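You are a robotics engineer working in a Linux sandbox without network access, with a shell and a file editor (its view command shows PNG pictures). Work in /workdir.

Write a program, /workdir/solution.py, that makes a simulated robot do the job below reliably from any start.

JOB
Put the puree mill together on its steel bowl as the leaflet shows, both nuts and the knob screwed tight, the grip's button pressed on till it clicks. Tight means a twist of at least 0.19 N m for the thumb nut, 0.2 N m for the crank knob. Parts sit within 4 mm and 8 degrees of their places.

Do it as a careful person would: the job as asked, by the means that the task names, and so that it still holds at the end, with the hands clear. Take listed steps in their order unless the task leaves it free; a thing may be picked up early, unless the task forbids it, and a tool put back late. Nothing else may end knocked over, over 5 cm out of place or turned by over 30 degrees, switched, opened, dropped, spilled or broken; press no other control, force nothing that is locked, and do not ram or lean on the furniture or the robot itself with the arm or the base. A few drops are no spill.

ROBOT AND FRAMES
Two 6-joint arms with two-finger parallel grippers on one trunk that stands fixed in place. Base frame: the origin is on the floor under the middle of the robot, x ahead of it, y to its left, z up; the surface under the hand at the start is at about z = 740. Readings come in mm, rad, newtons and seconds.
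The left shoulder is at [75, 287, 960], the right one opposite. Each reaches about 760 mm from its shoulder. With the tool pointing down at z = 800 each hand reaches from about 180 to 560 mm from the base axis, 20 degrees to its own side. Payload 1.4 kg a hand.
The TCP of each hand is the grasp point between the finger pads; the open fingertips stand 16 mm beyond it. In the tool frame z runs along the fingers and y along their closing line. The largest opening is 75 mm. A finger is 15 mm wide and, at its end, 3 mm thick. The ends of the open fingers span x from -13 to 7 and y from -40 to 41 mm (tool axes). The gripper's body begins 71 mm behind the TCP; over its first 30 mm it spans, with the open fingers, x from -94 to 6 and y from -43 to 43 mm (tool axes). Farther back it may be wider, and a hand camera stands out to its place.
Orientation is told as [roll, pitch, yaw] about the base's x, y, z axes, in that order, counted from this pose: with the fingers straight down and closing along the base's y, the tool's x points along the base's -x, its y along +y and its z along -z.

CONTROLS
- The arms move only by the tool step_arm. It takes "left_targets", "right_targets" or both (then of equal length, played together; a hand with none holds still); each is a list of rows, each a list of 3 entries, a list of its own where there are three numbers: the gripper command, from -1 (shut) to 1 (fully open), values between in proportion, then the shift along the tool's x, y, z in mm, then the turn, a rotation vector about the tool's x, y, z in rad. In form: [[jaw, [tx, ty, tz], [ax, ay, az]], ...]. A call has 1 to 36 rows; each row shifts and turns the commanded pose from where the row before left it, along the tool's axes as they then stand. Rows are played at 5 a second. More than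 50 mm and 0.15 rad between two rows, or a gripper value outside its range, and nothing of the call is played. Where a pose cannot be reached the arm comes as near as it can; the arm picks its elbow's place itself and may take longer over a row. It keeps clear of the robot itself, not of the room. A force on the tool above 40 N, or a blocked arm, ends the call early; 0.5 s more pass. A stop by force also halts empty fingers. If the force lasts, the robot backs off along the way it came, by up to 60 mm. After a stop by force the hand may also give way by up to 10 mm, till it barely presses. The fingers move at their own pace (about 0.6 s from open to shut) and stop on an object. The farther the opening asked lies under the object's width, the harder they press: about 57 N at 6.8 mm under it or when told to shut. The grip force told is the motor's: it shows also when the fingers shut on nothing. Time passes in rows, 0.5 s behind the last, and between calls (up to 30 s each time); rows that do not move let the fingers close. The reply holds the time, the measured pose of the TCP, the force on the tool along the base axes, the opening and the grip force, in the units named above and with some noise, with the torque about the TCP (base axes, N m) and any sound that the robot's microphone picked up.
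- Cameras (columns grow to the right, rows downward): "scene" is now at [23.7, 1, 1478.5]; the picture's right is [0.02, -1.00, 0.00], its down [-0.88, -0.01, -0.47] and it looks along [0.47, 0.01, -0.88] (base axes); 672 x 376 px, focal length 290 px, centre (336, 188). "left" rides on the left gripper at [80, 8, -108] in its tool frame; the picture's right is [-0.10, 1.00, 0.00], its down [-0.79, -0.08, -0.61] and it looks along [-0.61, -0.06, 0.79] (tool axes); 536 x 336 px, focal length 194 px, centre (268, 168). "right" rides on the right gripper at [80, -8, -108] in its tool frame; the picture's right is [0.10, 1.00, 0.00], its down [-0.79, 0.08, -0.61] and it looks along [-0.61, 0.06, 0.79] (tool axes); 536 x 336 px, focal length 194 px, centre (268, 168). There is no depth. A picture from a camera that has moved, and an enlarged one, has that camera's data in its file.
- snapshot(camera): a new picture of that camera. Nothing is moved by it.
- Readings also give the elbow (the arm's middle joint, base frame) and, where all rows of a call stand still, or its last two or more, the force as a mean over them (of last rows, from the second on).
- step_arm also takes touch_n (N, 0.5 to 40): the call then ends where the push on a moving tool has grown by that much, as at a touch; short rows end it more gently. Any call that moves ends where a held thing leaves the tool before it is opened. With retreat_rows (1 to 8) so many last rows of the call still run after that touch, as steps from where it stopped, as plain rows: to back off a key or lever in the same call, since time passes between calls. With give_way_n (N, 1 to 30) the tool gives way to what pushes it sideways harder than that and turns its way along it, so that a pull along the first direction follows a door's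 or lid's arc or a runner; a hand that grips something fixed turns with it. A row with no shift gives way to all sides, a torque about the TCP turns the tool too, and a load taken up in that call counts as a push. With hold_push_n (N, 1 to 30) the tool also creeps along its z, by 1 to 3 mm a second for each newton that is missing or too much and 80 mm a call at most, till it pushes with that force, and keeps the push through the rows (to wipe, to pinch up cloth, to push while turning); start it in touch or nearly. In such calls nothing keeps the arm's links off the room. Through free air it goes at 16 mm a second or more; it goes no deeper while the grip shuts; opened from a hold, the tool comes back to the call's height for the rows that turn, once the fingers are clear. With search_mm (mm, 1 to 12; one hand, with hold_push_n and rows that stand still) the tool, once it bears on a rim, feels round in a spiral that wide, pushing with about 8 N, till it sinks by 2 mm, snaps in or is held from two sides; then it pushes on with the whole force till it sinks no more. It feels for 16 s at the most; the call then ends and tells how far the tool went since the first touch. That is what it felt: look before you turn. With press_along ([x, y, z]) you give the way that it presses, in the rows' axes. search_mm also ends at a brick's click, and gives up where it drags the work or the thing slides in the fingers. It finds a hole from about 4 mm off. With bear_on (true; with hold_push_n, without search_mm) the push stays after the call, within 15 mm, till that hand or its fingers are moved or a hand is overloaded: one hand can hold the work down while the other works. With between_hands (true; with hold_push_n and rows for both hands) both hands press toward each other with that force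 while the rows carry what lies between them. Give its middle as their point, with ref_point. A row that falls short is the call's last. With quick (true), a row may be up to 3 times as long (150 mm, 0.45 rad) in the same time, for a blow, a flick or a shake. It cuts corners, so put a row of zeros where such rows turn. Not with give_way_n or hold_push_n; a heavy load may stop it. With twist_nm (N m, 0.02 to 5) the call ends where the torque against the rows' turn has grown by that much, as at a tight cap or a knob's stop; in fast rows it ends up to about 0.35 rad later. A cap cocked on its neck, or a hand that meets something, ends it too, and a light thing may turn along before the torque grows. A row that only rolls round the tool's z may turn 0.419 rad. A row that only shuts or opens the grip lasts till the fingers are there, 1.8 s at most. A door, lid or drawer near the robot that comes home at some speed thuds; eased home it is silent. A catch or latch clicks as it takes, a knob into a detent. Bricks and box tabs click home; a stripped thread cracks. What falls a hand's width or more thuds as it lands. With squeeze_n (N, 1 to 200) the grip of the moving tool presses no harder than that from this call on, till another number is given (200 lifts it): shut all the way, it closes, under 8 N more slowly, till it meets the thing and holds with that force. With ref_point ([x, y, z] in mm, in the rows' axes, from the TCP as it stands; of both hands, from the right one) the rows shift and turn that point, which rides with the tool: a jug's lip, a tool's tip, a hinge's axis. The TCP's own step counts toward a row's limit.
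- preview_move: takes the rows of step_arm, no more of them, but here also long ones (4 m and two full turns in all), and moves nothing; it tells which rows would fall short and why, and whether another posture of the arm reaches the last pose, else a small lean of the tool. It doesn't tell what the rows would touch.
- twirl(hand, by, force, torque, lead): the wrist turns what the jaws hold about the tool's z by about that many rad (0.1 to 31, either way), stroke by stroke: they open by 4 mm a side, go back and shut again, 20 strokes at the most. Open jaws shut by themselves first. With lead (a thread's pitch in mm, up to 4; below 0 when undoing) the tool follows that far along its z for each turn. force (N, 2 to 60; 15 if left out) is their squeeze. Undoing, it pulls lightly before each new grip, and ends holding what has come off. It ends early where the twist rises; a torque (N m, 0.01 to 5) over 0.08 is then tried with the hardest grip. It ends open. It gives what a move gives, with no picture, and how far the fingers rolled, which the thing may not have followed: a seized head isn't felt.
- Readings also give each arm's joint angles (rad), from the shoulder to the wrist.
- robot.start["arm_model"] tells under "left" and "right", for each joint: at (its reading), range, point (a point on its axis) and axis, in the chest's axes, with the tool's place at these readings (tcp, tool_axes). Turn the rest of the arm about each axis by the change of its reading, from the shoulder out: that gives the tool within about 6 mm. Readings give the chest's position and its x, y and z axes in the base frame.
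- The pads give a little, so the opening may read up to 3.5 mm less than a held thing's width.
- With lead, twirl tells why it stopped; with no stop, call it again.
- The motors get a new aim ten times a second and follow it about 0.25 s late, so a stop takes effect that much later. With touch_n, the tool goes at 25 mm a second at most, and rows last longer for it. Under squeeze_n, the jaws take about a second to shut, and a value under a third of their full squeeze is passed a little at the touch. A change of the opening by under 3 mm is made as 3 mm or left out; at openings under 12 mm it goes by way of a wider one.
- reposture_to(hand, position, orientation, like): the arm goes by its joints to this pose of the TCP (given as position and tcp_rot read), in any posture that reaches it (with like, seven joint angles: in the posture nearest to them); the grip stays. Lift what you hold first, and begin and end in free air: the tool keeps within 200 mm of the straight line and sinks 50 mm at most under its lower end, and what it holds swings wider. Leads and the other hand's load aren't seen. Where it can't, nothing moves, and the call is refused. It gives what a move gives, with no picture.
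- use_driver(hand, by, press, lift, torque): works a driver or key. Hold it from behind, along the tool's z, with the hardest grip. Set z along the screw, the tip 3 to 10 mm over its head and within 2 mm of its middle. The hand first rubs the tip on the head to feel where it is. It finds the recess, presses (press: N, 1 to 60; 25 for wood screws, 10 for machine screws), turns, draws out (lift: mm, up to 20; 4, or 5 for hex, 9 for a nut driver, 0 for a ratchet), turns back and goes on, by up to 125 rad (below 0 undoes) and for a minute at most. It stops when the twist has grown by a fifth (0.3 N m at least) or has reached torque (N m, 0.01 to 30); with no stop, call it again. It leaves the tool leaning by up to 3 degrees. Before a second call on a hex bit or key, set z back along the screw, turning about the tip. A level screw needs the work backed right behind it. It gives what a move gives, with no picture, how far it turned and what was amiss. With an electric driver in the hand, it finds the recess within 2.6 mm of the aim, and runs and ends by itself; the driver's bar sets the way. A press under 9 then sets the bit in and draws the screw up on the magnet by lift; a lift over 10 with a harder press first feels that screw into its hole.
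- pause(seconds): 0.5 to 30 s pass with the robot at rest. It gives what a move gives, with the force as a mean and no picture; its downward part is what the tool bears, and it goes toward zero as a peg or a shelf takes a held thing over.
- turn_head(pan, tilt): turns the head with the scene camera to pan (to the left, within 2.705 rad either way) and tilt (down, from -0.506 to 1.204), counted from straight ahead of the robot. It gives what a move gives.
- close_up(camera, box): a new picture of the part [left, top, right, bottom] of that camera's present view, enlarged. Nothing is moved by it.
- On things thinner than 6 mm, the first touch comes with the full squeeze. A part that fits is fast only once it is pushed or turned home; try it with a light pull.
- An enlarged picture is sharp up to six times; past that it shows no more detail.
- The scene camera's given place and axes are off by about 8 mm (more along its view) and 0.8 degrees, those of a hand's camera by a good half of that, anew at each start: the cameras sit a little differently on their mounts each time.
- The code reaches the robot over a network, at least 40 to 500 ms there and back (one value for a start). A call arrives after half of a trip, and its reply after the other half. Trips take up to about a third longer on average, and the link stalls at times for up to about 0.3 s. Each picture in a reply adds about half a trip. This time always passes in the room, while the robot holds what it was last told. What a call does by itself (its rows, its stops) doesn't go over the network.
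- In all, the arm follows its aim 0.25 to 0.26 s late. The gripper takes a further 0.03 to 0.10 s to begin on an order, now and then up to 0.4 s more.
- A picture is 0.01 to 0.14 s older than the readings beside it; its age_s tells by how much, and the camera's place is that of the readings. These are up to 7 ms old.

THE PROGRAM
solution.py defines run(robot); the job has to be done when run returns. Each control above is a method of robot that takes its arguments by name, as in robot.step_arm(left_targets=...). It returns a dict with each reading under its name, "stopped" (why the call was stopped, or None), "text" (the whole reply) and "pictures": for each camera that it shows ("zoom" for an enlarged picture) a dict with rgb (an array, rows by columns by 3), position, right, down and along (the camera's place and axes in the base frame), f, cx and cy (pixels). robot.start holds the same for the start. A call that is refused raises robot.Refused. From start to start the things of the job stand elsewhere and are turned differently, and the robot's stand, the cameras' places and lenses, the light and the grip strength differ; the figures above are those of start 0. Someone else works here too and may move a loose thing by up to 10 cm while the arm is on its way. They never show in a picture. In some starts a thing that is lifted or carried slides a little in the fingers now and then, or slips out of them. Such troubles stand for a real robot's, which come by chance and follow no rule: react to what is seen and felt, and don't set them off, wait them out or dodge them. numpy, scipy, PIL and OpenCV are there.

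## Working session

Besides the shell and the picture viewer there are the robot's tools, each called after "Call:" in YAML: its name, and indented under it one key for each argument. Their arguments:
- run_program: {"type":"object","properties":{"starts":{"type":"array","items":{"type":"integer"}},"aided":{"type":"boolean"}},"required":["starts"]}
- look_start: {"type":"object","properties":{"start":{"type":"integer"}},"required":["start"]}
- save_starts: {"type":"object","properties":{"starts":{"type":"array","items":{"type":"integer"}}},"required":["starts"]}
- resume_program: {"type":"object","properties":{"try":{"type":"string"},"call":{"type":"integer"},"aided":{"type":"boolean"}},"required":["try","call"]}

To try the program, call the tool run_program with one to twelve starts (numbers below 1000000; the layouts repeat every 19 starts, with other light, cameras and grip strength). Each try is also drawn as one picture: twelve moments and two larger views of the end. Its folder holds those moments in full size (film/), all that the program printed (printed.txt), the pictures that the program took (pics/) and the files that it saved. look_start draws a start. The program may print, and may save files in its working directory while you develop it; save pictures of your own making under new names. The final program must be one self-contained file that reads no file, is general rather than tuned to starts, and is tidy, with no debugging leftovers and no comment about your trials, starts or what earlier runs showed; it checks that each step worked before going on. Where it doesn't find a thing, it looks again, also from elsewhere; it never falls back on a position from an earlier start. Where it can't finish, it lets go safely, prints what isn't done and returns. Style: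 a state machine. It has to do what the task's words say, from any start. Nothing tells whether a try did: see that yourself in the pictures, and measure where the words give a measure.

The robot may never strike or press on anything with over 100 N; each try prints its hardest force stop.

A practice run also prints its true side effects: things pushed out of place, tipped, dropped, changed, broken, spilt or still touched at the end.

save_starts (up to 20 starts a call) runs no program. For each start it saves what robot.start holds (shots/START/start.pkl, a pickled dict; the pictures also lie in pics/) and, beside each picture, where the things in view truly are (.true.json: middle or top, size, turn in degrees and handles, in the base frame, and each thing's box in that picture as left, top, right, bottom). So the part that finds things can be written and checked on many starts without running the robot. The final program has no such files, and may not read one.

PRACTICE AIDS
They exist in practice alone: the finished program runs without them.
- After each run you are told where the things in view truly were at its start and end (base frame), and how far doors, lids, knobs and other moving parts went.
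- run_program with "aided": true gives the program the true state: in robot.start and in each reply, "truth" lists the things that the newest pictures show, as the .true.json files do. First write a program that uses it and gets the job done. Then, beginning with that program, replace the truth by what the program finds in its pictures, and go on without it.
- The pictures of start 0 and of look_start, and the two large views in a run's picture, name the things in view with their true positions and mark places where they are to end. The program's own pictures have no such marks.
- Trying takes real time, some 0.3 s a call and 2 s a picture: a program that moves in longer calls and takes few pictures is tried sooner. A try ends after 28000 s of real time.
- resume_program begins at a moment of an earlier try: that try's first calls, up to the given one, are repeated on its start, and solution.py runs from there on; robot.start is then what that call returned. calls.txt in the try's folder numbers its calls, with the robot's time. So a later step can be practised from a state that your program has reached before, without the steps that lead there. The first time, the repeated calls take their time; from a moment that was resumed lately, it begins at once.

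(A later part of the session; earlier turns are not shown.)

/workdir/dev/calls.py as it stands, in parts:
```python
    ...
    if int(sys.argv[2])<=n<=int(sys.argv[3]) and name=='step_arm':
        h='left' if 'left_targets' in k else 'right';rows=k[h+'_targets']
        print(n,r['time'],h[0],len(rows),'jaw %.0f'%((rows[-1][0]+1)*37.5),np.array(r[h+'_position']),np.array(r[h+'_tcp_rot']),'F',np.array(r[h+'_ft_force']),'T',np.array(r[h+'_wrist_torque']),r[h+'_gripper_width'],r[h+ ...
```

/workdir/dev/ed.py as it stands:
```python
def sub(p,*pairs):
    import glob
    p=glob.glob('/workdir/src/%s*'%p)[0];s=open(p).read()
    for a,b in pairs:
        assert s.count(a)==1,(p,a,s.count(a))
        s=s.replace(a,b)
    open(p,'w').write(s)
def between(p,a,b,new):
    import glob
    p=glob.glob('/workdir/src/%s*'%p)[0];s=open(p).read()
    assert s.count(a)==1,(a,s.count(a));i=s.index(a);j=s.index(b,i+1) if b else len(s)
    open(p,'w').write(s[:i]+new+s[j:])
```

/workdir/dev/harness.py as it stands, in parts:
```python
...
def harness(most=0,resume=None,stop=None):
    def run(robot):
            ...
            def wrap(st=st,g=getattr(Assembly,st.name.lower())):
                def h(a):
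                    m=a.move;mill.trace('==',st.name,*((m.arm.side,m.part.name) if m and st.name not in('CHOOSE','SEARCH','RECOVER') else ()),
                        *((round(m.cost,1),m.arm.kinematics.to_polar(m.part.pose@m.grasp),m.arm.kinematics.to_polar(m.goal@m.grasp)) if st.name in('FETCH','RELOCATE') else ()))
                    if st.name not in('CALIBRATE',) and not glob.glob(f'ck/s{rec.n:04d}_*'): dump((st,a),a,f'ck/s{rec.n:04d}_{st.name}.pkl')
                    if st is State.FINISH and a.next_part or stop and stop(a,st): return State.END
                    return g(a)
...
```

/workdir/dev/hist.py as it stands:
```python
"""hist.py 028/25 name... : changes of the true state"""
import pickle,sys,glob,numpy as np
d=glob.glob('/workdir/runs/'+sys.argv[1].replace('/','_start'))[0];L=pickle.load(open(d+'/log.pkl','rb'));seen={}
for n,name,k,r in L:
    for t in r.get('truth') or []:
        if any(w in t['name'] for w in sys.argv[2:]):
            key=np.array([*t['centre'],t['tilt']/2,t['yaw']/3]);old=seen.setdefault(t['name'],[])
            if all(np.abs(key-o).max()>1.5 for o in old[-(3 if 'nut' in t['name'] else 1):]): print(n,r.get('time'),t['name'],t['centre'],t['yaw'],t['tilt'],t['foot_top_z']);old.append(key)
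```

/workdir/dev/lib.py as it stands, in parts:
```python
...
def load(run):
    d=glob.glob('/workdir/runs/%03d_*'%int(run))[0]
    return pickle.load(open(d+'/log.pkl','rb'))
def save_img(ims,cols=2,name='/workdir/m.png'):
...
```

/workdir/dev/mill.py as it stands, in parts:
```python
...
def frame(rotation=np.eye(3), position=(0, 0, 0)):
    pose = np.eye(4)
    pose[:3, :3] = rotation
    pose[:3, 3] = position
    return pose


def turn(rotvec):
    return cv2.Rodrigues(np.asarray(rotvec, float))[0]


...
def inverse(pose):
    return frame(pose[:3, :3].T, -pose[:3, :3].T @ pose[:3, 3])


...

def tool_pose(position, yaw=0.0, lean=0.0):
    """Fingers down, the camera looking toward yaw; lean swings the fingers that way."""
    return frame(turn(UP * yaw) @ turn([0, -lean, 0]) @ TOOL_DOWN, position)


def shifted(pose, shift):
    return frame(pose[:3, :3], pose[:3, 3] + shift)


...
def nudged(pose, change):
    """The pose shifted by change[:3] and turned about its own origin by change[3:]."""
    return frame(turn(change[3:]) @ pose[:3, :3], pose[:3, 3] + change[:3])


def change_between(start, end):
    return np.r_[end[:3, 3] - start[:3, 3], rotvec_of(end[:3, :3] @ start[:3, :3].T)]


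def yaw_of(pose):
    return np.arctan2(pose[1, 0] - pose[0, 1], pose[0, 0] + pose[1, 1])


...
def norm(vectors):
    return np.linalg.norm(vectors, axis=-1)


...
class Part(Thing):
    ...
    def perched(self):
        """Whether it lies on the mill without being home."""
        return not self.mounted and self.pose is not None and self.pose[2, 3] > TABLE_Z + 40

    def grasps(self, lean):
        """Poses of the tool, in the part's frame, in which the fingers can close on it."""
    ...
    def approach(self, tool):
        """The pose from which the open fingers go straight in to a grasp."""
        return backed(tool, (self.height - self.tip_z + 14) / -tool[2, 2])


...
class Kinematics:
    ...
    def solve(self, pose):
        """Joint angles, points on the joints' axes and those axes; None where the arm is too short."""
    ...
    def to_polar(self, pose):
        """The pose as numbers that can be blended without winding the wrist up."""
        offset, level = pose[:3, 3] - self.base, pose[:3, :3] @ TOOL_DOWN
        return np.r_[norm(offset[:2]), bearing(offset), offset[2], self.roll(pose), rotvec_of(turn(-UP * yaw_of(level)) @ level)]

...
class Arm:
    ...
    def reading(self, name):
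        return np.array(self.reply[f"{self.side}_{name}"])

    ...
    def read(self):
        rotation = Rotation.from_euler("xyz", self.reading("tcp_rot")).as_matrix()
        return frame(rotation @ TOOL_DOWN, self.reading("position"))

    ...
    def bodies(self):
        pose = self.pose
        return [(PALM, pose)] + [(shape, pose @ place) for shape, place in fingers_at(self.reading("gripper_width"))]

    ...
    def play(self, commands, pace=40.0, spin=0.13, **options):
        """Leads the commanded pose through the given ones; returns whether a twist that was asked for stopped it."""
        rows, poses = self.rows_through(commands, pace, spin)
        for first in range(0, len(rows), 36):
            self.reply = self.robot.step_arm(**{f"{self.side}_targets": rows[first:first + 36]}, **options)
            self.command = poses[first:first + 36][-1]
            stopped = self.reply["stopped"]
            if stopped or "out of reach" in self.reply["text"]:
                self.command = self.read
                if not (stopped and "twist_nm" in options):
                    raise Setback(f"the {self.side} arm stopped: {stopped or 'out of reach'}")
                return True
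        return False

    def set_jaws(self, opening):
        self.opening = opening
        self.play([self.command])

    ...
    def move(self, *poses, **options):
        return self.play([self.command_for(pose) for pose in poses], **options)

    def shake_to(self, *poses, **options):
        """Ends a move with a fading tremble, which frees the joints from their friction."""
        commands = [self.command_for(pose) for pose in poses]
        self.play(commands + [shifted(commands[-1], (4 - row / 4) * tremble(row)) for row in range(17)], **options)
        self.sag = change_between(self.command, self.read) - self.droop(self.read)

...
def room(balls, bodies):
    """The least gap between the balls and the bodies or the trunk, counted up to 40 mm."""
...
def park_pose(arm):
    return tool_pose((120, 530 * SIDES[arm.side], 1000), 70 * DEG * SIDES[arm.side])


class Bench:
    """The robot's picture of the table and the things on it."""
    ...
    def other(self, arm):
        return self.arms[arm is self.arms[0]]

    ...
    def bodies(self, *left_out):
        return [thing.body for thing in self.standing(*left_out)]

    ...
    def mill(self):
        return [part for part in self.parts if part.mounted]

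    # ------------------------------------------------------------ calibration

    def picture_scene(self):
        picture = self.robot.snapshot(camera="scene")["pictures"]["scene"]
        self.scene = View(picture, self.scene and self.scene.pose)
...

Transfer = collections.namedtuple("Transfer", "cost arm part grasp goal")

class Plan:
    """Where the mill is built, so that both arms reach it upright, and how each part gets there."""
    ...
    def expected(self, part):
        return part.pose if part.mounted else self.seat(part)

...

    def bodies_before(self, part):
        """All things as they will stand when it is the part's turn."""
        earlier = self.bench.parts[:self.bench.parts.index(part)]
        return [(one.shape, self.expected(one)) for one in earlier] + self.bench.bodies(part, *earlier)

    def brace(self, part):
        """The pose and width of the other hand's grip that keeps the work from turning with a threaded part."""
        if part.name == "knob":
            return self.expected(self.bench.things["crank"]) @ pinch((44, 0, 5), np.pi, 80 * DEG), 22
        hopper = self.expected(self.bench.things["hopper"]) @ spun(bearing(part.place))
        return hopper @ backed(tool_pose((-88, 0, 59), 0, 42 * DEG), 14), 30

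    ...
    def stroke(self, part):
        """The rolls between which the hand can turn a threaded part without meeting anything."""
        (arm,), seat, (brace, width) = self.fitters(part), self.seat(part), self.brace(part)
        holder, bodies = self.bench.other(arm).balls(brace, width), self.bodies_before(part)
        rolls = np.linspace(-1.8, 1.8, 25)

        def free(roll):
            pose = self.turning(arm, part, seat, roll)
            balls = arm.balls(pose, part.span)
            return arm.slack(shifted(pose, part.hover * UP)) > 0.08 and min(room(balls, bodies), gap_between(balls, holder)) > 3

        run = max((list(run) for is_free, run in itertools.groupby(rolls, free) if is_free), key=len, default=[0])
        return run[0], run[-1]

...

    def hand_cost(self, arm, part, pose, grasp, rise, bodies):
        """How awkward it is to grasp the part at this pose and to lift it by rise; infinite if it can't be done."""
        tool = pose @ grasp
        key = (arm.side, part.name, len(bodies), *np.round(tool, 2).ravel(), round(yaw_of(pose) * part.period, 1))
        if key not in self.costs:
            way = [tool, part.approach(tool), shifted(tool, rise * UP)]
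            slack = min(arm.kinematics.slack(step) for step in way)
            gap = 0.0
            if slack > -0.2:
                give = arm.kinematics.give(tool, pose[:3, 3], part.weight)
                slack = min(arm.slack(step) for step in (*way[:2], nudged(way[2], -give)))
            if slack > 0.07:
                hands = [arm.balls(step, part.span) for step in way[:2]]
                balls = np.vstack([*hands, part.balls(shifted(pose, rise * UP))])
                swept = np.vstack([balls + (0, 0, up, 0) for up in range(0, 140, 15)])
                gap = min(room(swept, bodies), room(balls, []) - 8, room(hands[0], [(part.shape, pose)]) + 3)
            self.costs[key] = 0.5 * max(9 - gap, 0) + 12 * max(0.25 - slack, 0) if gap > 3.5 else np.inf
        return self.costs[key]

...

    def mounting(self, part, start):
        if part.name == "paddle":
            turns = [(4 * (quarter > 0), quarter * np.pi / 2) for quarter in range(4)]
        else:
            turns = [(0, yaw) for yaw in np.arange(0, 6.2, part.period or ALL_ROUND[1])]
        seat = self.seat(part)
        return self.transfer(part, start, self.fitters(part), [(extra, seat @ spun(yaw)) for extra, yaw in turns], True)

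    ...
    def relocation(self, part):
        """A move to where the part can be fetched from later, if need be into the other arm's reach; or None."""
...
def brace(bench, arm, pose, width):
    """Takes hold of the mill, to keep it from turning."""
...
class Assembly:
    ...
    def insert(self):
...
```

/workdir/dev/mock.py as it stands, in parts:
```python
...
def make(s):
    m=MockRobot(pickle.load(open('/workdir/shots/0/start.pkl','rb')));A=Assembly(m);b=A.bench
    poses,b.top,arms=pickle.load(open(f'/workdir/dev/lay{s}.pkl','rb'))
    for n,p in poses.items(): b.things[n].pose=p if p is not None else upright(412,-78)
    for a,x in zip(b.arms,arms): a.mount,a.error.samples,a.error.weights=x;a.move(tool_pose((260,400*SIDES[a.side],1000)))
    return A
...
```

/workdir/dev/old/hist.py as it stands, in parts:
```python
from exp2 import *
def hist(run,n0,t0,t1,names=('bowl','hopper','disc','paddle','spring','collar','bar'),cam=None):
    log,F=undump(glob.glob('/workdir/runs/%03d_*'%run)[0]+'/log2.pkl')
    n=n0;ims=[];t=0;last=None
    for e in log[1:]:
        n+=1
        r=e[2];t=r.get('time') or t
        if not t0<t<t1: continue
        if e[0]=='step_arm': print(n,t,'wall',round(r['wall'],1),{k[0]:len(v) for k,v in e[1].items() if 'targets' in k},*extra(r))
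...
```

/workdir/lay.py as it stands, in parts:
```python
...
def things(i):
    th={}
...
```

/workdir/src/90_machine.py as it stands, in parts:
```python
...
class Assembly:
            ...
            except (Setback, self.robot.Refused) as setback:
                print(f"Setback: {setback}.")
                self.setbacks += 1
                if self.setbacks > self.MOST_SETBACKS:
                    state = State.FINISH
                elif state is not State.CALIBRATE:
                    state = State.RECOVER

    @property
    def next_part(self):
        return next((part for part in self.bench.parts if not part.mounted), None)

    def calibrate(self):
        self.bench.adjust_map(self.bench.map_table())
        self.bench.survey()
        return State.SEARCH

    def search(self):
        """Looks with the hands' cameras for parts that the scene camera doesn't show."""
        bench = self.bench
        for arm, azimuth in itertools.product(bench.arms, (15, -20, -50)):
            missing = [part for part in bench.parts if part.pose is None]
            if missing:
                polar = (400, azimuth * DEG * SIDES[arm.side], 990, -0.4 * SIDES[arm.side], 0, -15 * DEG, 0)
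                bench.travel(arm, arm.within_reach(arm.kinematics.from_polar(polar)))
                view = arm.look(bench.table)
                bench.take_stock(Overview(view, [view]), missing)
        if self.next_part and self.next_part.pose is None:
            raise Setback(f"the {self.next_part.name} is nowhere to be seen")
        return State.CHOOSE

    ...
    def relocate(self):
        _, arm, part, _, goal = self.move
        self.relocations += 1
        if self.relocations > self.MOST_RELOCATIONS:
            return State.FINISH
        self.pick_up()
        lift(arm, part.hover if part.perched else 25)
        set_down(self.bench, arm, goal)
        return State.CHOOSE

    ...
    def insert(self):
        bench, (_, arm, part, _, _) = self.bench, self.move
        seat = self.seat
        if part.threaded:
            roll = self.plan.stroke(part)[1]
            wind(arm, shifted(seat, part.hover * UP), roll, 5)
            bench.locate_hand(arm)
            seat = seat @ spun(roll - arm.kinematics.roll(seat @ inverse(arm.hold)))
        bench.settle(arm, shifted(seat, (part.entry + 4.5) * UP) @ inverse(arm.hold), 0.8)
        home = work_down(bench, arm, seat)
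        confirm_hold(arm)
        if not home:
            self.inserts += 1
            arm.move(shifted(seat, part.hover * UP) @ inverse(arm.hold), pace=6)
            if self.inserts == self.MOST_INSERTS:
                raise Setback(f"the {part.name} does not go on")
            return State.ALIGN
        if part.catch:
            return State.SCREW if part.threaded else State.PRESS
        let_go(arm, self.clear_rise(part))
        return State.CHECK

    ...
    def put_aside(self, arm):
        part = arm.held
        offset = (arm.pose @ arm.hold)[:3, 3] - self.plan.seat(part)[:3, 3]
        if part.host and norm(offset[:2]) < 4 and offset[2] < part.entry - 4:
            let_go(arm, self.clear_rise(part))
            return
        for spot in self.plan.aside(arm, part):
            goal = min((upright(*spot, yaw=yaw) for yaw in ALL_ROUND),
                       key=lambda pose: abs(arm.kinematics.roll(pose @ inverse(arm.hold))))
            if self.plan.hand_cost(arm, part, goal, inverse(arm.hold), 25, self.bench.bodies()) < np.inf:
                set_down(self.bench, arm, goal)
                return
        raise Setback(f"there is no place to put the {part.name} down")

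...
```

Call:
resume_program:
  try: "028_start32"
  call: 146
  aided: true

```text
start 32: the program ran to its end; ended at 320 s after 22 calls; force stops 0; side effects: mill sieve is still touched; picture: runs/030_start32/film.png
truly, at the start (base frame, mm): mill bowl middle [586.0, -82.0, 777.0], turned -174.0 degrees; mill hopper middle [594.0, 151.0, 782.0], turned 9.0 degrees; sieve disc middle [507.0, -234.0, 757.0], turned -175.0 degrees; mill paddle middle [631.0, -472.0, 788.0], turned 90.0 degrees; mill spring middle [417.0, -73.0, 747.0], turned -80.0 degrees; thrust collar middle [470.0, -106.0, 743.0], turned -106.0 degrees; cross bar middle [394.0, 139.0, 757.0], turned -95.0 degrees; mill crank middle [328.0, -380.0, 767.0], turned -10.0 degrees; wooden grip middle [481.0, -465.0, 757.0], turned 172.0 degrees; thumb nut middle [350.0, -84.0, 747.0], turned 103.0 degrees; thumb nut middle [322.0, 135.0, 747.0], turned 126.0 degrees; crank knob middle [360.0, -271.0, 747.0], turned 105.0 degrees; grip button middle [418.0, -291.0, 747.0], turned 66.0 degrees; bar rest middle [394.0, 139.0, 747.0], turned -95.0 degrees
truly, at the end (base frame, mm): mill bowl middle [356.0, -73.0, 777.0], turned -165.0 degrees; mill hopper middle [356.0, -73.0, 850.0], turned -112.0 degrees; sieve disc middle [352.0, -74.0, 852.0], turned -132.0 degrees; mill spring middle [388.0, -329.0, 747.0], turned -134.0 degrees; thrust collar middle [470.0, -106.0, 743.0], turned -106.0 degrees; cross bar middle [394.0, 139.0, 757.0], turned -95.0 degrees; mill crank middle [328.0, -380.0, 767.0], turned -10.0 degrees; wooden grip middle [481.0, -465.0, 757.0], turned 172.0 degrees; thumb nut middle [447.0, -345.0, 747.0], turned 73.0 degrees; crank knob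 middle [360.0, -271.0, 747.0], turned 105.0 degrees
-1.3] 11.0 ([346.0, -73.0, 852.0], -115.0, 0) ([344.0, -73.0, 842.0], -90.0, 0)
302.0 [346.2 -68.7 853.1] [ 2.2  0.9 -0.2] 11.0 ([344.0, -74.0, 841.0], -115.0, 0) ([344.0, -73.0, 842.0], -90.0, 0)
303.4 [347.9 -69.3 847.4] [0.8 0.8 0.8] 11.0 ([345.0, -73.0, 835.0], -115.0, 0) ([344.0, -73.0, 842.0], -90.0, 0)
304.6 [348.1 -68.7 842.8] [0.2 0.  0.2] 11.0 ([345.0, -73.0, 831.0], -115.0, 0) ([344.0, -73.0, 842.0], -90.0, 0)
305.8 [347.6 -69.1 838.6] [ 0.2  0.4 -1.2] 11.0 ([344.0, -74.0, 826.0], -115.0, 0) ([344.0, -73.0, 842.0], -90.0, 0)
307.0 [347.2 -69.  835.4] [ 0.1 -0.3  0. ] 11.0 ([344.0, -74.0, 823.0], -115.0, 0) ([344.0, -73.0, 842.0], -90.0, 0)
308.0 [349.  -68.3 832.9] [0.1 0.1 0.5] 11.0 ([346.0, -73.0, 826.0], -117.0, 1) ([346.0, -72.0, 842.0], -93.0, 0)
308.9 [350.  -69.1 829.2] [-1.1 -1.2 -1.3] 11.0 ([346.0, -73.0, 823.0], -117.0, 1) ([346.0, -72.0, 842.0], -93.0, 0)
310.1 [348.4 -67.5 829.3] [-2.1 -0.6  0. ] 11.0 ([345.0, -72.0, 823.0], -117.0, 1) ([346.0, -72.0, 842.0], -93.0, 0)
311.3 [350.3 -68.4 830.7] [ 1.2  0.9 -0.1] 11.0 ([348.0, -74.0, 826.0], -124.0, 2) ([350.0, -74.0, 842.0], -121.0, 0)
312.5 [351.  -70.7 829.7] [ 1.4 -0.1 -0.8] 11.0 ([348.0, -75.0, 825.0], -124.0, 2) ([349.0, -74.0, 842.0], -121.0, 0)
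314.1 [354.  -70.3 830.3] [-2.1 -0.7 -0.3] 11.0 ([350.0, -74.0, 826.0], -124.0, 1) ([349.0, -74.0, 842.0], -121.0, 0)
315.5 [350.  -69.3 827.5] [ 2.3  1.7 -1.5] 11.0 ([348.0, -75.0, 822.0], -124.0, 1) ([349.0, -74.0, 842.0], -121.0, 0)
317.5 [349.2 -69.5 839.7] [-3.  -2.9 -1.4] 11.0 ([347.0, -74.0, 835.0], -124.0, 1) ([349.0, -73.0, 842.0], -112.0, 0)
319.7 [354.4 -69.  857.4] [ 3.5  1.7 -1.8] 11.5 ([352.0, -74.0, 852.0], -132.0, 4) ([356.0, -73.0, 850.0], -112.0, 8)
[168 t320] Setback: x.
Traceback (most recent call last):
  File "/workdir/dev/harness.py", line 87, in run
    try: A.run(state)
         ~~~~~^^^^^^^
  File "/workdir/dev/mill.py", line 1925, in run
    state = getattr(self, state.name.lower())()
  File "/workdir/dev/harness.py", line 62, in h
    if st.name not in('CALIBRATE',) and not glob.glob(f'ck/s{rec.n:04d}_*'): dump((st,a),a,f'ck/s{rec.n:04d}_{st.name}.pkl')
                                                                             ~~~~^^^^^^^^^^^^^^^^^^^^^^^^^^^^^^^^^^^^^^^^^^^
  File "/workdir/dev/harness.py", line 31, in dump
    with open(name,'wb') as f: Pk(f).dump(obj)
                               ~~~~~~~~~~^^^^^
AttributeError: Can't get local object 'wd.<locals>.play'

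end call 168 t320 mounted 2 cpu 1
```

```bash
cd /workdir/dev && python3 hist.py 028/38 bowl hopper disc | tail -22; python3 hist.py 028/25 bowl hopper disc | tail -14; python3 - <<'E'
import json,glob
S={}
for f in glob.glob('/workdir/shots/*/pics/*.true.json'):
    for t in json.load(open(f))['things']: S.setdefault(t['name'],set()).add(tuple(t['size']))
print({k:v for k,v in S.items() if len(v)>1})
E
```

```text
1 3.2 mill bowl [409.0, 15.0, 777.0] -110.0 0 [740.0, 814.0]
1 3.2 mill hopper [498.0, 348.0, 782.0] -159.0 0 [740.0, 824.0]
1 3.2 sieve disc [540.0, -158.0, 757.0] 81.0 0 [740.0, 775.0]
72 168.9 mill bowl [407.0, 14.0, 794.0] -110.0 1 [756.0, 832.0]
73 174.5 mill bowl [335.0, -64.0, 793.0] -119.0 1 [755.0, 832.0]
75 177.2 mill bowl [336.0, -62.0, 777.0] -119.0 0 [740.0, 815.0]
92 210.3 mill hopper [498.0, 348.0, 803.0] -159.0 1 [759.0, 847.0]
93 218.8 mill hopper [335.0, -60.0, 873.0] 87.0 4 [825.0, 922.0]
99 230.7 mill hopper [337.0, -61.0, 860.0] 90.0 0 [817.0, 903.0]
101 234.8 mill hopper [336.0, -60.0, 849.0] 90.0 1 [806.0, 892.0]
102 238.3 mill hopper [337.0, -61.0, 843.0] 90.0 1 [799.0, 886.0]
123 285.1 sieve disc [541.0, -158.0, 779.0] 81.0 0 [761.0, 796.0]
124 292.8 sieve disc [337.0, -59.0, 905.0] 148.0 1 [886.0, 925.0]
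129 301.1 sieve disc [337.0, -61.0, 846.0] 148.0 0 [828.0, 864.0]
131 306.3 sieve disc [336.0, -59.0, 845.0] 148.0 0 [827.0, 862.0]
133 311.5 sieve disc [336.0, -61.0, 844.0] 148.0 0 [827.0, 862.0]
135 315.7 sieve disc [335.0, -61.0, 835.0] 148.0 0 [817.0, 853.0]
136 319.2 sieve disc [336.0, -61.0, 825.0] 148.0 0 [807.0, 843.0]
137 322.6 sieve disc [337.0, -60.0, 821.0] 148.0 1 [803.0, 839.0]
95 194.6 mill bowl [350.0, -60.0, 777.0] -85.0 0 [740.0, 815.0]
113 222.9 mill hopper [569.0, 312.0, 800.0] 97.0 1 [756.0, 843.0]
114 230.5 mill hopper [346.0, -60.0, 870.0] 90.0 1 [826.0, 913.0]
119 237.1 mill hopper [351.0, -60.0, 862.0] 91.0 0 [819.0, 905.0]
121 241.6 mill hopper [349.0, -59.0, 859.0] 91.0 0 [816.0, 902.0]
123 246.1 mill hopper [351.0, -59.0, 860.0] 90.0 0 [817.0, 903.0]
125 249.5 mill hopper [350.0, -59.0, 850.0] 91.0 1 [807.0, 894.0]
126 252.7 mill hopper [350.0, -59.0, 843.0] 91.0 0 [800.0, 886.0]
148 291.5 sieve disc [574.0, -170.0, 778.0] 131.0 1 [760.0, 796.0]
149 297.8 sieve disc [352.0, -60.0, 908.0] -174.0 1 [889.0, 927.0]
154 304.1 sieve disc [352.0, -60.0, 846.0] -174.0 1 [828.0, 864.0]
160 316.8 sieve disc [350.0, -61.0, 832.0] -175.0 1 [814.0, 850.0]
161 319.9 sieve disc [351.0, -60.0, 821.0] -174.0 0 [803.0, 839.0]
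162 323.1 mill hopper [351.0, -61.0, 842.0] 91.0 0 [800.0, 884.0]
{}
```

```bash
cd /workdir/runs && grep -h "FETCH.*disc\|FETCH.*paddle\|hold " 028_start38/trace.txt | cut -c1-200; echo; grep -h "hold \|grips" 028_start32/trace.txt | cut -c1-200; cd ..; cat > solution.py <<'E'
import sys; sys.path.insert(0,'/workdir/dev')
from harness import *
def tt(A):
    T=A.robot.truth;return [(*T[n][0]['centre'],T[n][0]['yaw'],T[n][0]['tilt']) for n in('disc','hopper')]
def wd(b,arm,seat):
    A=types.SimpleNamespace(robot=b.robot);_p=arm.play
    def play(*a,**k):
        r=_p(*a,**k);print(b.robot.t,arm.reading('position'),*tt(A),arm.reply.get('heard') or '');return r
    arm.play=play
    T=lambda z,x=0,y=0:shifted(seat,(x,y,z))@inverse(arm.hold)
    arm.move(T(14),pace=2)
    arm.set_jaws(15)
    arm.move(T(0),pace=2)
    for i in range(2): arm.shake_to(T(0))
    arm.set_jaws(0)
    for i in range(2): arm.shake_to(T(0))
    sys.exit()
mill.work_down=wd
run=harness(resume=('/workdir/runs/028_start32',146))
E
```

```text
98 221 hold hopper True [(0.52, 2062)] [-1.74  5.14 -0.58  3.75  0.29 -1.94] [334.83 -55.74 832.15] -92.3 T[334.0, -59.0] z[823.0, 921.0] yaw87.0 tilt4
109 243 == FETCH right disc 1.1 [500.58   0.29 768.9   -0.08   0.    -0.21   0.  ] [364.84   0.71 833.56   0.6    0.    -0.21   0.  ]
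128 293 hold disc True [(0.52, 566)] [ 0.37  1.25 -0.07  1.65 -0.3   0.11] [338.65 -59.06 888.32] 60.3 T[337.0, -59.0] z[886.0, 925.0] yaw148.0 tilt1
144 327 == FETCH right paddle 5.1 [489.78  -0.04 802.9   -0.14  -0.    -0.21  -0.  ] [365.36   0.71 869.1    0.48   0.    -0.21   0.  ]
163 375 hold paddle True [(0.51, 1088)] [ 0.1   0.21  2.32  0.17 -0.05 -0.62] [341.   -59.27 891.89] 37.2 T[339.0, -58.0] z[891.0, 988.0] yaw38.0 tilt0

38 67 grips right True 18 17.8 59.1
40 75 grips right True 18 17.8 58.3
54 99 grips right True 26 24.2 59.1
56 107 grips right True 26 24.2 58.2
68 128 grips right True 12 10.8 59.2
70 135 grips right True 12 10.8 58.9
86 165 grips right True 5.5 3.8 59.1
88 173 grips right True 5.5 3.6 58.5
107 205 grips left True 4.5 2.9 59.3
110 216 grips left True 4.5 2.4 59.1
114 216 hold hopper True [(0.66, 2105)] [ 1.69 -4.32 -2.17 -1.83 -0.81  3.2 ] [341.6  -76.58 829.6 ] -86.7 T[345.0, -75.0] z[827.0, 916.0] yaw-86.0 tilt1
122 239 grips left True 4.5 2.4 59.3
140 267 grips right True 12 11.0 58.7
142 277 grips right True 12 11.0 59.0
146 277 hold disc True [(0.65, 563)] [-0.01 -0.05  0.87 -0.07  0.08  0.05] [337.63 -73.75 884.81] 60.2 T[341.0, -73.0] z[884.0, 920.0] yaw-115.0 tilt1
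165 328 grips right True 12 11.0 59.3
167 336 grips right True 12 11.0 59.1
171 336 hold disc True [(0.46, 520)] [ 0.76  1.5   6.68  0.52 -1.04  0.04] [339.72 -70.27 894.52] 60.1 T[343.0, -71.0] z[892.0, 933.0] yaw-117.0 tilt2
```

Call:
resume_program:
  try: "028_start32"
  call: 146
  aided: true

```text
start 32: the program ran to its end; ended at 310 s after 12 calls; force stops 0; side effects: mill sieve is still touched; picture: runs/031_start32/film.png
truly, at the start (base frame, mm): mill bowl middle [586.0, -82.0, 777.0], turned -174.0 degrees; mill hopper middle [594.0, 151.0, 782.0], turned 9.0 degrees; sieve disc middle [507.0, -234.0, 757.0], turned -175.0 degrees; mill paddle middle [631.0, -472.0, 788.0], turned 90.0 degrees; mill spring middle [417.0, -73.0, 747.0], turned -80.0 degrees; thrust collar middle [470.0, -106.0, 743.0], turned -106.0 degrees; cross bar middle [394.0, 139.0, 757.0], turned -95.0 degrees; mill crank middle [328.0, -380.0, 767.0], turned -10.0 degrees; wooden grip middle [481.0, -465.0, 757.0], turned 172.0 degrees; thumb nut middle [350.0, -84.0, 747.0], turned 103.0 degrees; thumb nut middle [322.0, 135.0, 747.0], turned 126.0 degrees; crank knob middle [360.0, -271.0, 747.0], turned 105.0 degrees; grip button middle [418.0, -291.0, 747.0], turned 66.0 degrees; bar rest middle [394.0, 139.0, 747.0], turned -95.0 degrees
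truly, at the end (base frame, mm): mill bowl middle [356.0, -72.0, 777.0], turned -158.0 degrees; mill hopper middle [355.0, -71.0, 842.0], turned -117.0 degrees; sieve disc middle [353.0, -71.0, 823.0], turned -131.0 degrees; mill spring middle [388.0, -329.0, 747.0], turned -134.0 degrees; thrust collar middle [470.0, -106.0, 743.0], turned -106.0 degrees; cross bar middle [394.0, 139.0, 757.0], turned -95.0 degrees; mill crank middle [328.0, -380.0, 767.0], turned -10.0 degrees; wooden grip middle [481.0, -465.0, 757.0], turned 172.0 degrees; thumb nut middle [447.0, -345.0, 747.0], turned 73.0 degrees; crank knob middle [360.0, -271.0, 747.0], turned 105.0 degrees
288.5 [347.5 -67.6 849.1] (345.0, -72.0, 837.0, -115.0, 0) (344.0, -73.0, 842.0, -90.0, 0) 
289.8 [351.1 -66.7 850.6] (351.0, -70.0, 820.0, -142.0, 0) (350.0, -70.0, 842.0, -111.0, 0) 
292.0 [349.5 -68.2 838.5] (349.0, -69.0, 820.0, -142.0, 0) (350.0, -70.0, 842.0, -111.0, 0) 
296.1 [348.2 -68.5 835.5] (348.0, -69.0, 820.0, -143.0, 0) (349.0, -70.0, 842.0, -111.0, 0) 
300.4 [349.7 -68.4 833.2] (350.0, -66.0, 821.0, -135.0, 0) (352.0, -67.0, 842.0, -109.0, 0) 
301.3 [350.8 -68.1 834. ] (351.0, -66.0, 822.0, -135.0, 1) (351.0, -66.0, 842.0, -109.0, 0) 
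305.5 [351.6 -70.2 833.3] (352.0, -69.0, 823.0, -133.0, 1) (353.0, -69.0, 842.0, -113.0, 0) 
309.7 [352.3 -71.3 832.8] (353.0, -71.0, 823.0, -131.0, 1) (355.0, -71.0, 842.0, -117.0, 0)
```

```bash
cd /workdir; cat > solution.py <<'E'
import sys; sys.path.insert(0,'/workdir/dev')
from harness import *
def tt(A):
    T=A.robot.truth;return [tuple(int(v) for v in(*T[n][0]['centre'],T[n][0]['yaw'],T[n][0]['tilt'])) for n in('disc','hopper','bowl')]
def wd(b,arm,seat):
    A=types.SimpleNamespace(robot=b.robot);_p=arm.play
    def say(t): print(t,*tt(A),arm.reply.get('heard') or '')
    h0=np.array(tt(A)[1][:2])
    T=lambda z:shifted(seat,(*(np.array(tt(A)[1][:2])-h0),z))@inverse(arm.hold)
    arm.move(T(4),pace=2);say('down')
    for i in range(3):
        arm.set_jaws(30);say('drop')
        b.robot.pause(seconds=3);say('pause')
        arm.shake_to(T(0));say('shake')
        arm.set_jaws(0);say('grip')
        arm.move(T(8+3*i),pace=2);say('lift')
    sys.exit()
mill.work_down=wd
run=harness(resume=('/workdir/runs/028_start32',146))
E
```

```text
(no output)
```

Call:
resume_program:
  try: "028_start32"
  call: 146
  aided: true

```text
start 32: the program ran to its end; ended at 329 s after 22 calls; force stops 0; side effects: mill sieve is still touched; picture: runs/032_start32/film.png
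truly, at the start (base frame, mm): mill bowl middle [586.0, -82.0, 777.0], turned -174.0 degrees; mill hopper middle [594.0, 151.0, 782.0], turned 9.0 degrees; sieve disc middle [507.0, -234.0, 757.0], turned -175.0 degrees; mill paddle middle [631.0, -472.0, 788.0], turned 90.0 degrees; mill spring middle [417.0, -73.0, 747.0], turned -80.0 degrees; thrust collar middle [470.0, -106.0, 743.0], turned -106.0 degrees; cross bar middle [394.0, 139.0, 757.0], turned -95.0 degrees; mill crank middle [328.0, -380.0, 767.0], turned -10.0 degrees; wooden grip middle [481.0, -465.0, 757.0], turned 172.0 degrees; thumb nut middle [350.0, -84.0, 747.0], turned 103.0 degrees; thumb nut middle [322.0, 135.0, 747.0], turned 126.0 degrees; crank knob middle [360.0, -271.0, 747.0], turned 105.0 degrees; grip button middle [418.0, -291.0, 747.0], turned 66.0 degrees; bar rest middle [394.0, 139.0, 747.0], turned -95.0 degrees
truly, at the end (base frame, mm): mill bowl middle [346.0, -69.0, 777.0], turned -156.0 degrees; mill hopper middle [345.0, -69.0, 842.0], turned -101.0 degrees; sieve disc middle [345.0, -70.0, 829.0], turned -120.0 degrees; mill spring middle [388.0, -329.0, 747.0], turned -134.0 degrees; thrust collar middle [470.0, -106.0, 743.0], turned -106.0 degrees; cross bar middle [394.0, 139.0, 757.0], turned -95.0 degrees; mill crank middle [328.0, -380.0, 767.0], turned -10.0 degrees; wooden grip middle [481.0, -465.0, 757.0], turned 172.0 degrees; thumb nut middle [447.0, -345.0, 747.0], turned 73.0 degrees; crank knob middle [360.0, -271.0, 747.0], turned 105.0 degrees
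down (345, -71, 830, -116, 8) (343, -73, 842, -89, 0) (343, -73, 777, -158, 0) 
drop (344, -73, 820, -116, 0) (343, -73, 842, -89, 0) (343, -73, 777, -158, 0) 
pause (344, -73, 820, -116, 0) (343, -73, 842, -89, 0) (343, -73, 777, -158, 0) 
shake (344, -73, 820, -116, 0) (343, -73, 842, -89, 0) (343, -73, 777, -158, 0) 
grip (345, -73, 821, -116, 0) (344, -73, 842, -89, 0) (343, -73, 777, -158, 0) 
lift (346, -72, 826, -119, 2) (346, -71, 842, -99, 0) (347, -70, 777, -156, 0) 
drop (346, -72, 820, -119, 0) (346, -71, 842, -99, 0) (347, -70, 777, -156, 0) 
pause (346, -72, 820, -119, 0) (346, -71, 842, -99, 0) (347, -70, 777, -156, 0) 
shake (346, -72, 820, -119, 0) (346, -71, 842, -99, 0) (347, -70, 777, -156, 0) 
grip (346, -72, 821, -119, 0) (346, -71, 842, -99, 0) (347, -70, 777, -156, 0) 
lift (346, -70, 827, -120, 1) (346, -68, 842, -95, 0) (346, -69, 777, -156, 0) 
drop (346, -69, 820, -120, 0) (346, -68, 842, -95, 0) (346, -69, 777, -156, 0) 
pause (346, -69, 820, -120, 0) (346, -68, 842, -95, 0) (346, -69, 777, -156, 0) 
shake (346, -69, 820, -120, 0) (346, -68, 842, -95, 0) (346, -69, 777, -156, 0) 
grip (346, -69, 821, -120, 0) (346, -68, 842, -95, 0) (346, -69, 777, -156, 0) 
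lift (345, -70, 829, -120, 1) (345, -69, 842, -101, 0) (346, -69, 777, -156, 0)
```

```bash
cd /workdir/dev && cat > sag.py <<'E'
from lib import *
rows_=[]
for d in sorted(glob.glob('/workdir/runs/028_*')):
    L=pickle.load(open(d+'/log.pkl','rb'));s=int(d.split('start')[1]);f=f'/workdir/shots/{s}/start.pkl'
    st=pickle.load(open('/workdir/shots/0/start.pkl','rb'));b=Bench(types.SimpleNamespace(start=st));C={}
    for n,name,k,r in L:
        if name!='step_arm': continue
        h='left' if 'left_targets' in k else 'right';arm=b.arms[h=='right'];arm.reply=r;rows=k[h+'_targets']
        if h not in C: C[h]=park_pose(arm);continue
        old=C[h]
        for j,t,a in rows: C[h]=C[h]@frame(turn(a),t)
        if len(rows)>=17 and .2<norm(np.array(rows[-1][1]))<.45 and s==25:
            q=arm.kinematics.solve(arm.read)[0]-arm.kinematics.solve(C[h])[0];dq=arm.kinematics.solve(C[h])[0]-arm.kinematics.solve(old)[0]
            print(s,n,h[0],len(rows),arm.kinematics.to_polar(C[h])[[0,2]].round(),change_between(C[h],arm.read)[:3].round(1),(q*1e3).round().astype(int),(dq*1e3).round().astype(int))
E
python3 sag.py | sed -n '1,12p;24,60p'
```

```text
25 32 l 18 [469. 787.] [-0.9  1.2 -1.1] [ 0 -2  9 -3  2 -1] [  6  -3 -15   5  -7   4]
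25 33 l 18 [469. 763.] [-0.  -0.5  1.6] [ 2 -4  2  0  2 -3] [  0  31  36 -70   0   4]
25 35 l 18 [467. 760.] [ 1.4 -0.9  2.5] [ 0 -8  4 -5  2  3] [ 1  3  7 -4 -2  2]
25 37 l 18 [466. 759.] [0.5 0.4 1.2] [ 0 -3  2  0  2 -2] [ 1  6 -5  8 -1 -6]
25 41 l 32 [376. 779.] [-0.2  0.1  0. ] [-1 -2  4 -3 -1 -1] [-785 -361  710 -349    9 -205]
25 48 l 29 [400. 824.] [-0.3  0.6 -1.1] [ 0  0  5 -4  0  0] [ 741   29 -195  170   -5  412]
25 51 l 19 [402. 780.] [ 1.  -0.3  0.3] [-1 -2  1 -4  1  2] [   2   73   56 -137   -1   -1]
25 53 l 18 [401. 779.] [ 0.4 -0.2 -0.4] [-1  3 -3  1 -1 -1] [ 2  3  2  2 -1 -3]
25 57 l 31 [357. 799.] [-0.   0.1 -0.5] [ 0 -3  7 -9  1  0] [-864 -136  268 -130    7 -532]
25 66 r 36 [561. 783.] [-0.1  1.1 -1.1] [ 1  2  0 -2 -3 -2] [ -692  1990 -1499  -173   -37  -101]
25 69 r 18 [573. 761.] [-0.6  2.7 -1.6] [ 4  3 -1  1 -3 -1] [  1  94 -95 -10  11   7]
25 73 r 29 [335. 781.] [-0.5  1.1 -0.4] [ 1  2 -1  3 -4  1] [  16 -834 1555 -706  -57 -136]
25 138 r 34 [514. 805.] [0.9 0.2 2.4] [  0   1 -12  12  -1   1] [-419 1900 -996 -596  -21  -97]
25 141 r 19 [529. 766.] [0.1 1.8 0. ] [ 3  2 -5  3  0  1] [  3 126 -71 -55  -5   3]
25 143 r 18 [530. 768.] [1.7 1.2 1.4] [  1   5 -16  10  -3   0] [ 1 -2 -7  7  1  1]
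25 145 r 18 [528. 767.] [-0.2  1.  -1.5] [ 1  6 -7  4 -3  1] [  1  -5  15 -11   1   0]
25 149 r 28 [378. 919.] [-1.9 -0.7 -2.6] [ 2  9 -4 11  2  2] [ 395 -687  574  212 -204 -525]
25 154 r 19 [377. 855.] [-1.4 -0.8 -1.8] [1 4 0 5 0 0] [  -6   71  180 -263  -15    3]
25 156 r 18 [377. 856.] [-1.4 -0.2 -0.8] [2 1 1 3 0 1] [-1  4 -9 15 -4 -2]
25 158 r 18 [376. 854.] [-0.9  0.4 -1.1] [ 2  4 -1  2 -1  2] [-2  3  4 -6  1 -2]
25 171 r 33 [506. 865.] [-0.2  3.6 -2.4] [  5  -4  16 -14  -4   4] [-888  514 -641   76   97  217]
25 174 r 19 [533. 804.] [0.8 1.8 0.9] [ 3 -2  0 -1  0  4] [ 24 189 -95 -99  12  20]
25 176 r 18 [532. 801.] [-0.6  2.2 -1.1] [ 4 -3 11 -7  2  1] [-2  1 10 -8 -6 -4]
25 178 r 18 [533. 804.] [ 0.5  2.1 -0.3] [ 4 -2  5 -5  0  2] [ -1   1 -10   7  -2   2]
25 182 r 34 [377. 955.] [-3.1  0.2 -6. ] [ 3 13  4  5 -4  4] [ 897 -747  663   66   52  146]
25 187 r 19 [379. 911.] [-2.3  1.2 -3.1] [ 6 13 -7 11  2  7] [  -7   26  151 -195  -11  -14]
25 189 r 18 [378. 908.] [-3.4  0.5 -5.7] [ 9 11  5  0  8  9] [ 0  3  6 -4 -3  0]
25 191 r 18 [379. 910.] [-3.1  1.2 -4.1] [ 8 11 -1  5  2  8] [ -2   2 -10   6  -4   0]
25 206 l 28 [393. 788.] [ 0.4  1.4 -0.3] [-3 -1  3 -2  1 -2] [-462 1076 -427 -126  -53  -25]
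25 209 l 18 [397. 762.] [-0.3  1.5 -1.4] [-2  2  4 -3  2 -5] [  6  74  -1 -71  -1   0]
25 213 l 32 [462. 942.] [ 0.3  1.7 -1.1] [-1 -5 13 -6  3 -2] [ 398  112 -837  743 -109 -516]
25 218 l 18 [463. 918.] [1.2 1.  0.4] [-3 -1  1  0 -1 -2] [  3  24  54 -58   7  -7]
25 220 l 18 [462. 916.] [ 0.1  1.6 -2.6] [-3  1  9 -3 -3 -2] [ 4 -3 12 -6  5  1]
25 222 l 18 [463. 919.] [ 1.   1.2 -0.6] [-4  0  2  0 -2 -1] [-2 -4 -4  0  2 -2]
25 238 r 32 [422. 777.] [0.6 3.3 0.3] [ 6 -3  3 -5 -3  3] [ -647  1793 -1109    42    32    81]
25 241 r 18 [419. 756.] [ 0.1  4.  -0.2] [ 7 -1  2 -3 -4  7] [ -2  43   9 -38   6   2]
25 245 r 36 [377. 935.] [-0.4  3.2  0.2] [  6   9 -15   7  -2   3] [ 744 -389   37  346   -9 -785]
25 250 r 18 [377. 911.] [-0.8  3.1 -0.3] [ 6  4 -5 -1 -3  3] [  2  23  63 -72   4   5]
25 252 r 18 [378. 912.] [-1.1  1.9 -2. ] [ 4 10 -7  4 -3  1] [  1   7 -17  15   0   2]
25 254 r 18 [379. 914.] [-0.2  2.8 -0.4] [  4   9 -13   5  -4   2] [ 1 -8  7 -9  1  0]
25 269 l 35 [316. 791.] [ 0.4  0.9 -0.1] [-3 -2  3 -4  0 -1] [ -590   867  -102   -95  -256 -1281]
25 272 l 18 [318. 773.] [1.3 0.7 0.7] [-3 -3  1 -2  1 -6] [  9  58   5 -60  -3  10]
25 276 l 31 [477. 937.] [ 0.2  0.9 -4. ] [-3  1 13 -8 -4 -1] [  551   454 -1327   762    71   596]
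25 281 l 18 [480. 916.] [ 0.3  1.3 -2.3] [-3  5 -1  3 -4 -3] [   5  -20  120 -112   19    3]
25 283 l 18 [479. 914.] [ 0.8  1.  -2.2] [-2  3  3 -2  1  0] [ -1  -5  17 -13  -2  -2]
```

```bash
cd /workdir/dev && python3 - <<'E'
from ed import *
between('70','    def bodies_before(self, part):','    def brace(','''    def bodies_before(self, part):
        """The mill and the other things, as they will stand when it is the part's turn."""
        earlier = self.bench.parts[:self.bench.parts.index(part)]
        return [(one.shape, self.expected(one)) for one in earlier], self.bench.bodies(part, *earlier)

''')
sub('70',("self.bench.other(arm).balls(brace, width), self.bodies_before(part)","self.bench.other(arm).balls(brace, width), sum(self.bodies_before(part), [])"))
between('70','    def hand_cost(','    def mounting(','''    def hand_cost(self, arm, part, pose, grasp, mounting=False):
        """How awkward it is to grasp the part at this pose and to lift it; infinite if it can't be done.

        A part that is to be mounted later has to leave some room for where the mill will truly stand by then.
        """
        tool = pose @ grasp
        key = (arm.side, part.name, mounting, *np.round(tool, 2).ravel(), round(yaw_of(pose) * part.period, 1))
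        if key not in self.costs:
            rise = LIFT if on_table(pose) else part.hover
            doubt = mounting and on_table(pose) and part is not self.bench.next_part
            way = [tool, part.approach(tool), shifted(tool, rise * UP)]
            slack = min(arm.kinematics.slack(step) for step in way)
            gap = 0.0
            if slack > -0.2:
                give = arm.kinematics.give(tool, pose[:3, 3], part.weight)
                slack = min(arm.slack(step) for step in (*way[:2], nudged(way[2], -give))) - 0.03 * doubt
            if slack > 0.07:
                mill, others = self.bodies_before(part) if mounting else ([], self.bench.bodies(part))
                hands = [arm.balls(step, part.span) for step in way[:2]]
                balls = np.vstack([*hands, part.balls(shifted(pose, rise * UP))])
                swept = np.vstack([balls + (0, 0, up, 0) for up in range(0, 140, 15)])
                gap = min(room(swept, mill) - 10 * doubt, room(swept, others) - doubt, room(balls, []) - 8 - doubt,
                          room(hands[0], [(part.shape, pose)]) + 3)
            self.costs[key] = 0.5 * max(9 - gap, 0) + 12 * max(0.25 - slack, 0) if gap > 3.5 else np.inf
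        return self.costs[key]

    def transfer(self, part, start, arms, goals, mounting=False):
        """The best way to bring the part from start to one of the goals, which come with costs; or None."""
        precise = mounting and part.host is not None
        leans = self.LEANS[:1 if part.threaded else 4] if precise else self.LEANS
        options = []
        for arm, lean in itertools.product(arms, leans):
            roll, liked = arm.kinematics.roll, -0.6 * SIDES[arm.side] * precise
            for grasp in part.grasps(lean):
                if arm.kinematics.slack(start @ grasp) > -0.2:
                    cost = 5 * abs(lean) + roll(start @ grasp) ** 2
                    options += [Transfer(cost + extra + (1 + precise) * (roll(goal @ grasp) - liked) ** 2, arm, part, grasp, goal)
                                for extra, goal in goals]
        best = Transfer(25, *[None] * 4)
        for option in sorted(options, key=lambda one: one.cost):
            cost, arm, _, grasp, goal = option
            if cost >= best.cost:
                break
            for pose in (start, goal):
                if cost < best.cost:
                    cost += self.hand_cost(arm, part, pose, grasp, mounting)
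            if cost < best.cost:
                best = option._replace(cost=cost)
        return best if best.arm else None

''')
sub('70',('''Transfer = collections''','''LIFT = 25.0
Transfer = collections'''))
sub('10',('''def tool_pose(''','''def on_table(pose):
    return pose[2, 3] < TABLE_Z + 40


def tool_pose('''))
sub('35',("self.pose is not None and self.pose[2, 3] > TABLE_Z + 40","self.pose is not None and not on_table(self.pose)"))
sub('60',('''        return [part for part in self.parts if part.mounted]
''','''        return [part for part in self.parts if part.mounted]

    @property
    def next_part(self):
        return next((part for part in self.parts if not part.mounted), None)
'''))
s=open('/workdir/src/90_machine.py').read()
s=s.replace('''    @property
    def next_part(self):
        return next((part for part in self.bench.parts if not part.mounted), None)

''','').replace('self.next_part','self.bench.next_part').replace("inverse(arm.hold), 25, self.bench.bodies())","inverse(arm.hold))").replace("else 25)","else LIFT)")
open('/workdir/src/90_machine.py','w').write(s)
E
sed -i 's/a.next_part/a.bench.next_part/' harness.py
python3 - <<'E'
from mock import *
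for s,n in((26,'paddle'),(30,'collar'),(38,'spring')):
    A=make(s);b=A.bench;P=Plan(b);p=b.things[n];print(s,P.station[:2,3],p.pose[:2,3],P.mounting(p,p.pose) is not None,P.relocation(p) is not None)
    for arm in b.arms:
        best=[]
        for lean in P.LEANS:
            for g in p.grasps(lean):
                T=p.pose@g;way=[T,p.approach(T),shifted(T,25*UP)];sl=min(arm.slack(w) for w in way)
                if sl>-.1:
                    balls=np.vstack([arm.balls(w,p.span) for w in way[:2]]+[p.balls(shifted(p.pose,25*UP))])
                    best.append((round(min(room(balls,[])-8,room(balls,b.bodies(p))),1),round(room(balls,[]),1),round(room(p.balls(p.pose),[]),1),round(sl,2),round(lean/DEG),round(arm.kinematics.roll(T),1)))
        print(arm.side,np.array(sorted(best)[-3:]).tolist())
E
```

```text
26 [360. -60.] [ 231.08 -383.92] False False
left []
right [[2.6, 10.6, 10.6, 0.59, -12.0, 0.7], [2.6, 10.6, 10.6, 0.59, -12.0, 0.9], [2.6, 10.6, 10.6, 0.6, -12.0, -0.9]]
30 [360.  50.] [209.81 111.58] False True
left [[4.9, 12.9, 32.7, 0.81, -12.0, 0.4], [4.9, 12.9, 32.7, 0.83, -12.0, 0.9], [4.9, 12.9, 32.7, 0.85, -12.0, 0.6]]
right [[4.9, 12.9, 32.7, 0.44, -12.0, -1.2], [4.9, 12.9, 32.7, 0.46, -12.0, -1.7], [4.9, 12.9, 32.7, 0.57, -12.0, -1.5]]
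38 [350.  50.] [218.95 -22.7 ] True True
left [[7.3, 15.3, 40.0, 0.28, -12.0, 2.1], [7.5, 15.5, 40.0, 0.48, -12.0, 0.5], [9.2, 17.2, 40.0, 0.45, -12.0, 0.2]]
right [[7.3, 15.3, 40.0, 0.5, -12.0, -0.1], [7.5, 15.5, 40.0, 0.66, -12.0, -1.7], [9.2, 17.2, 40.0, 0.39, -12.0, -1.9]]
```

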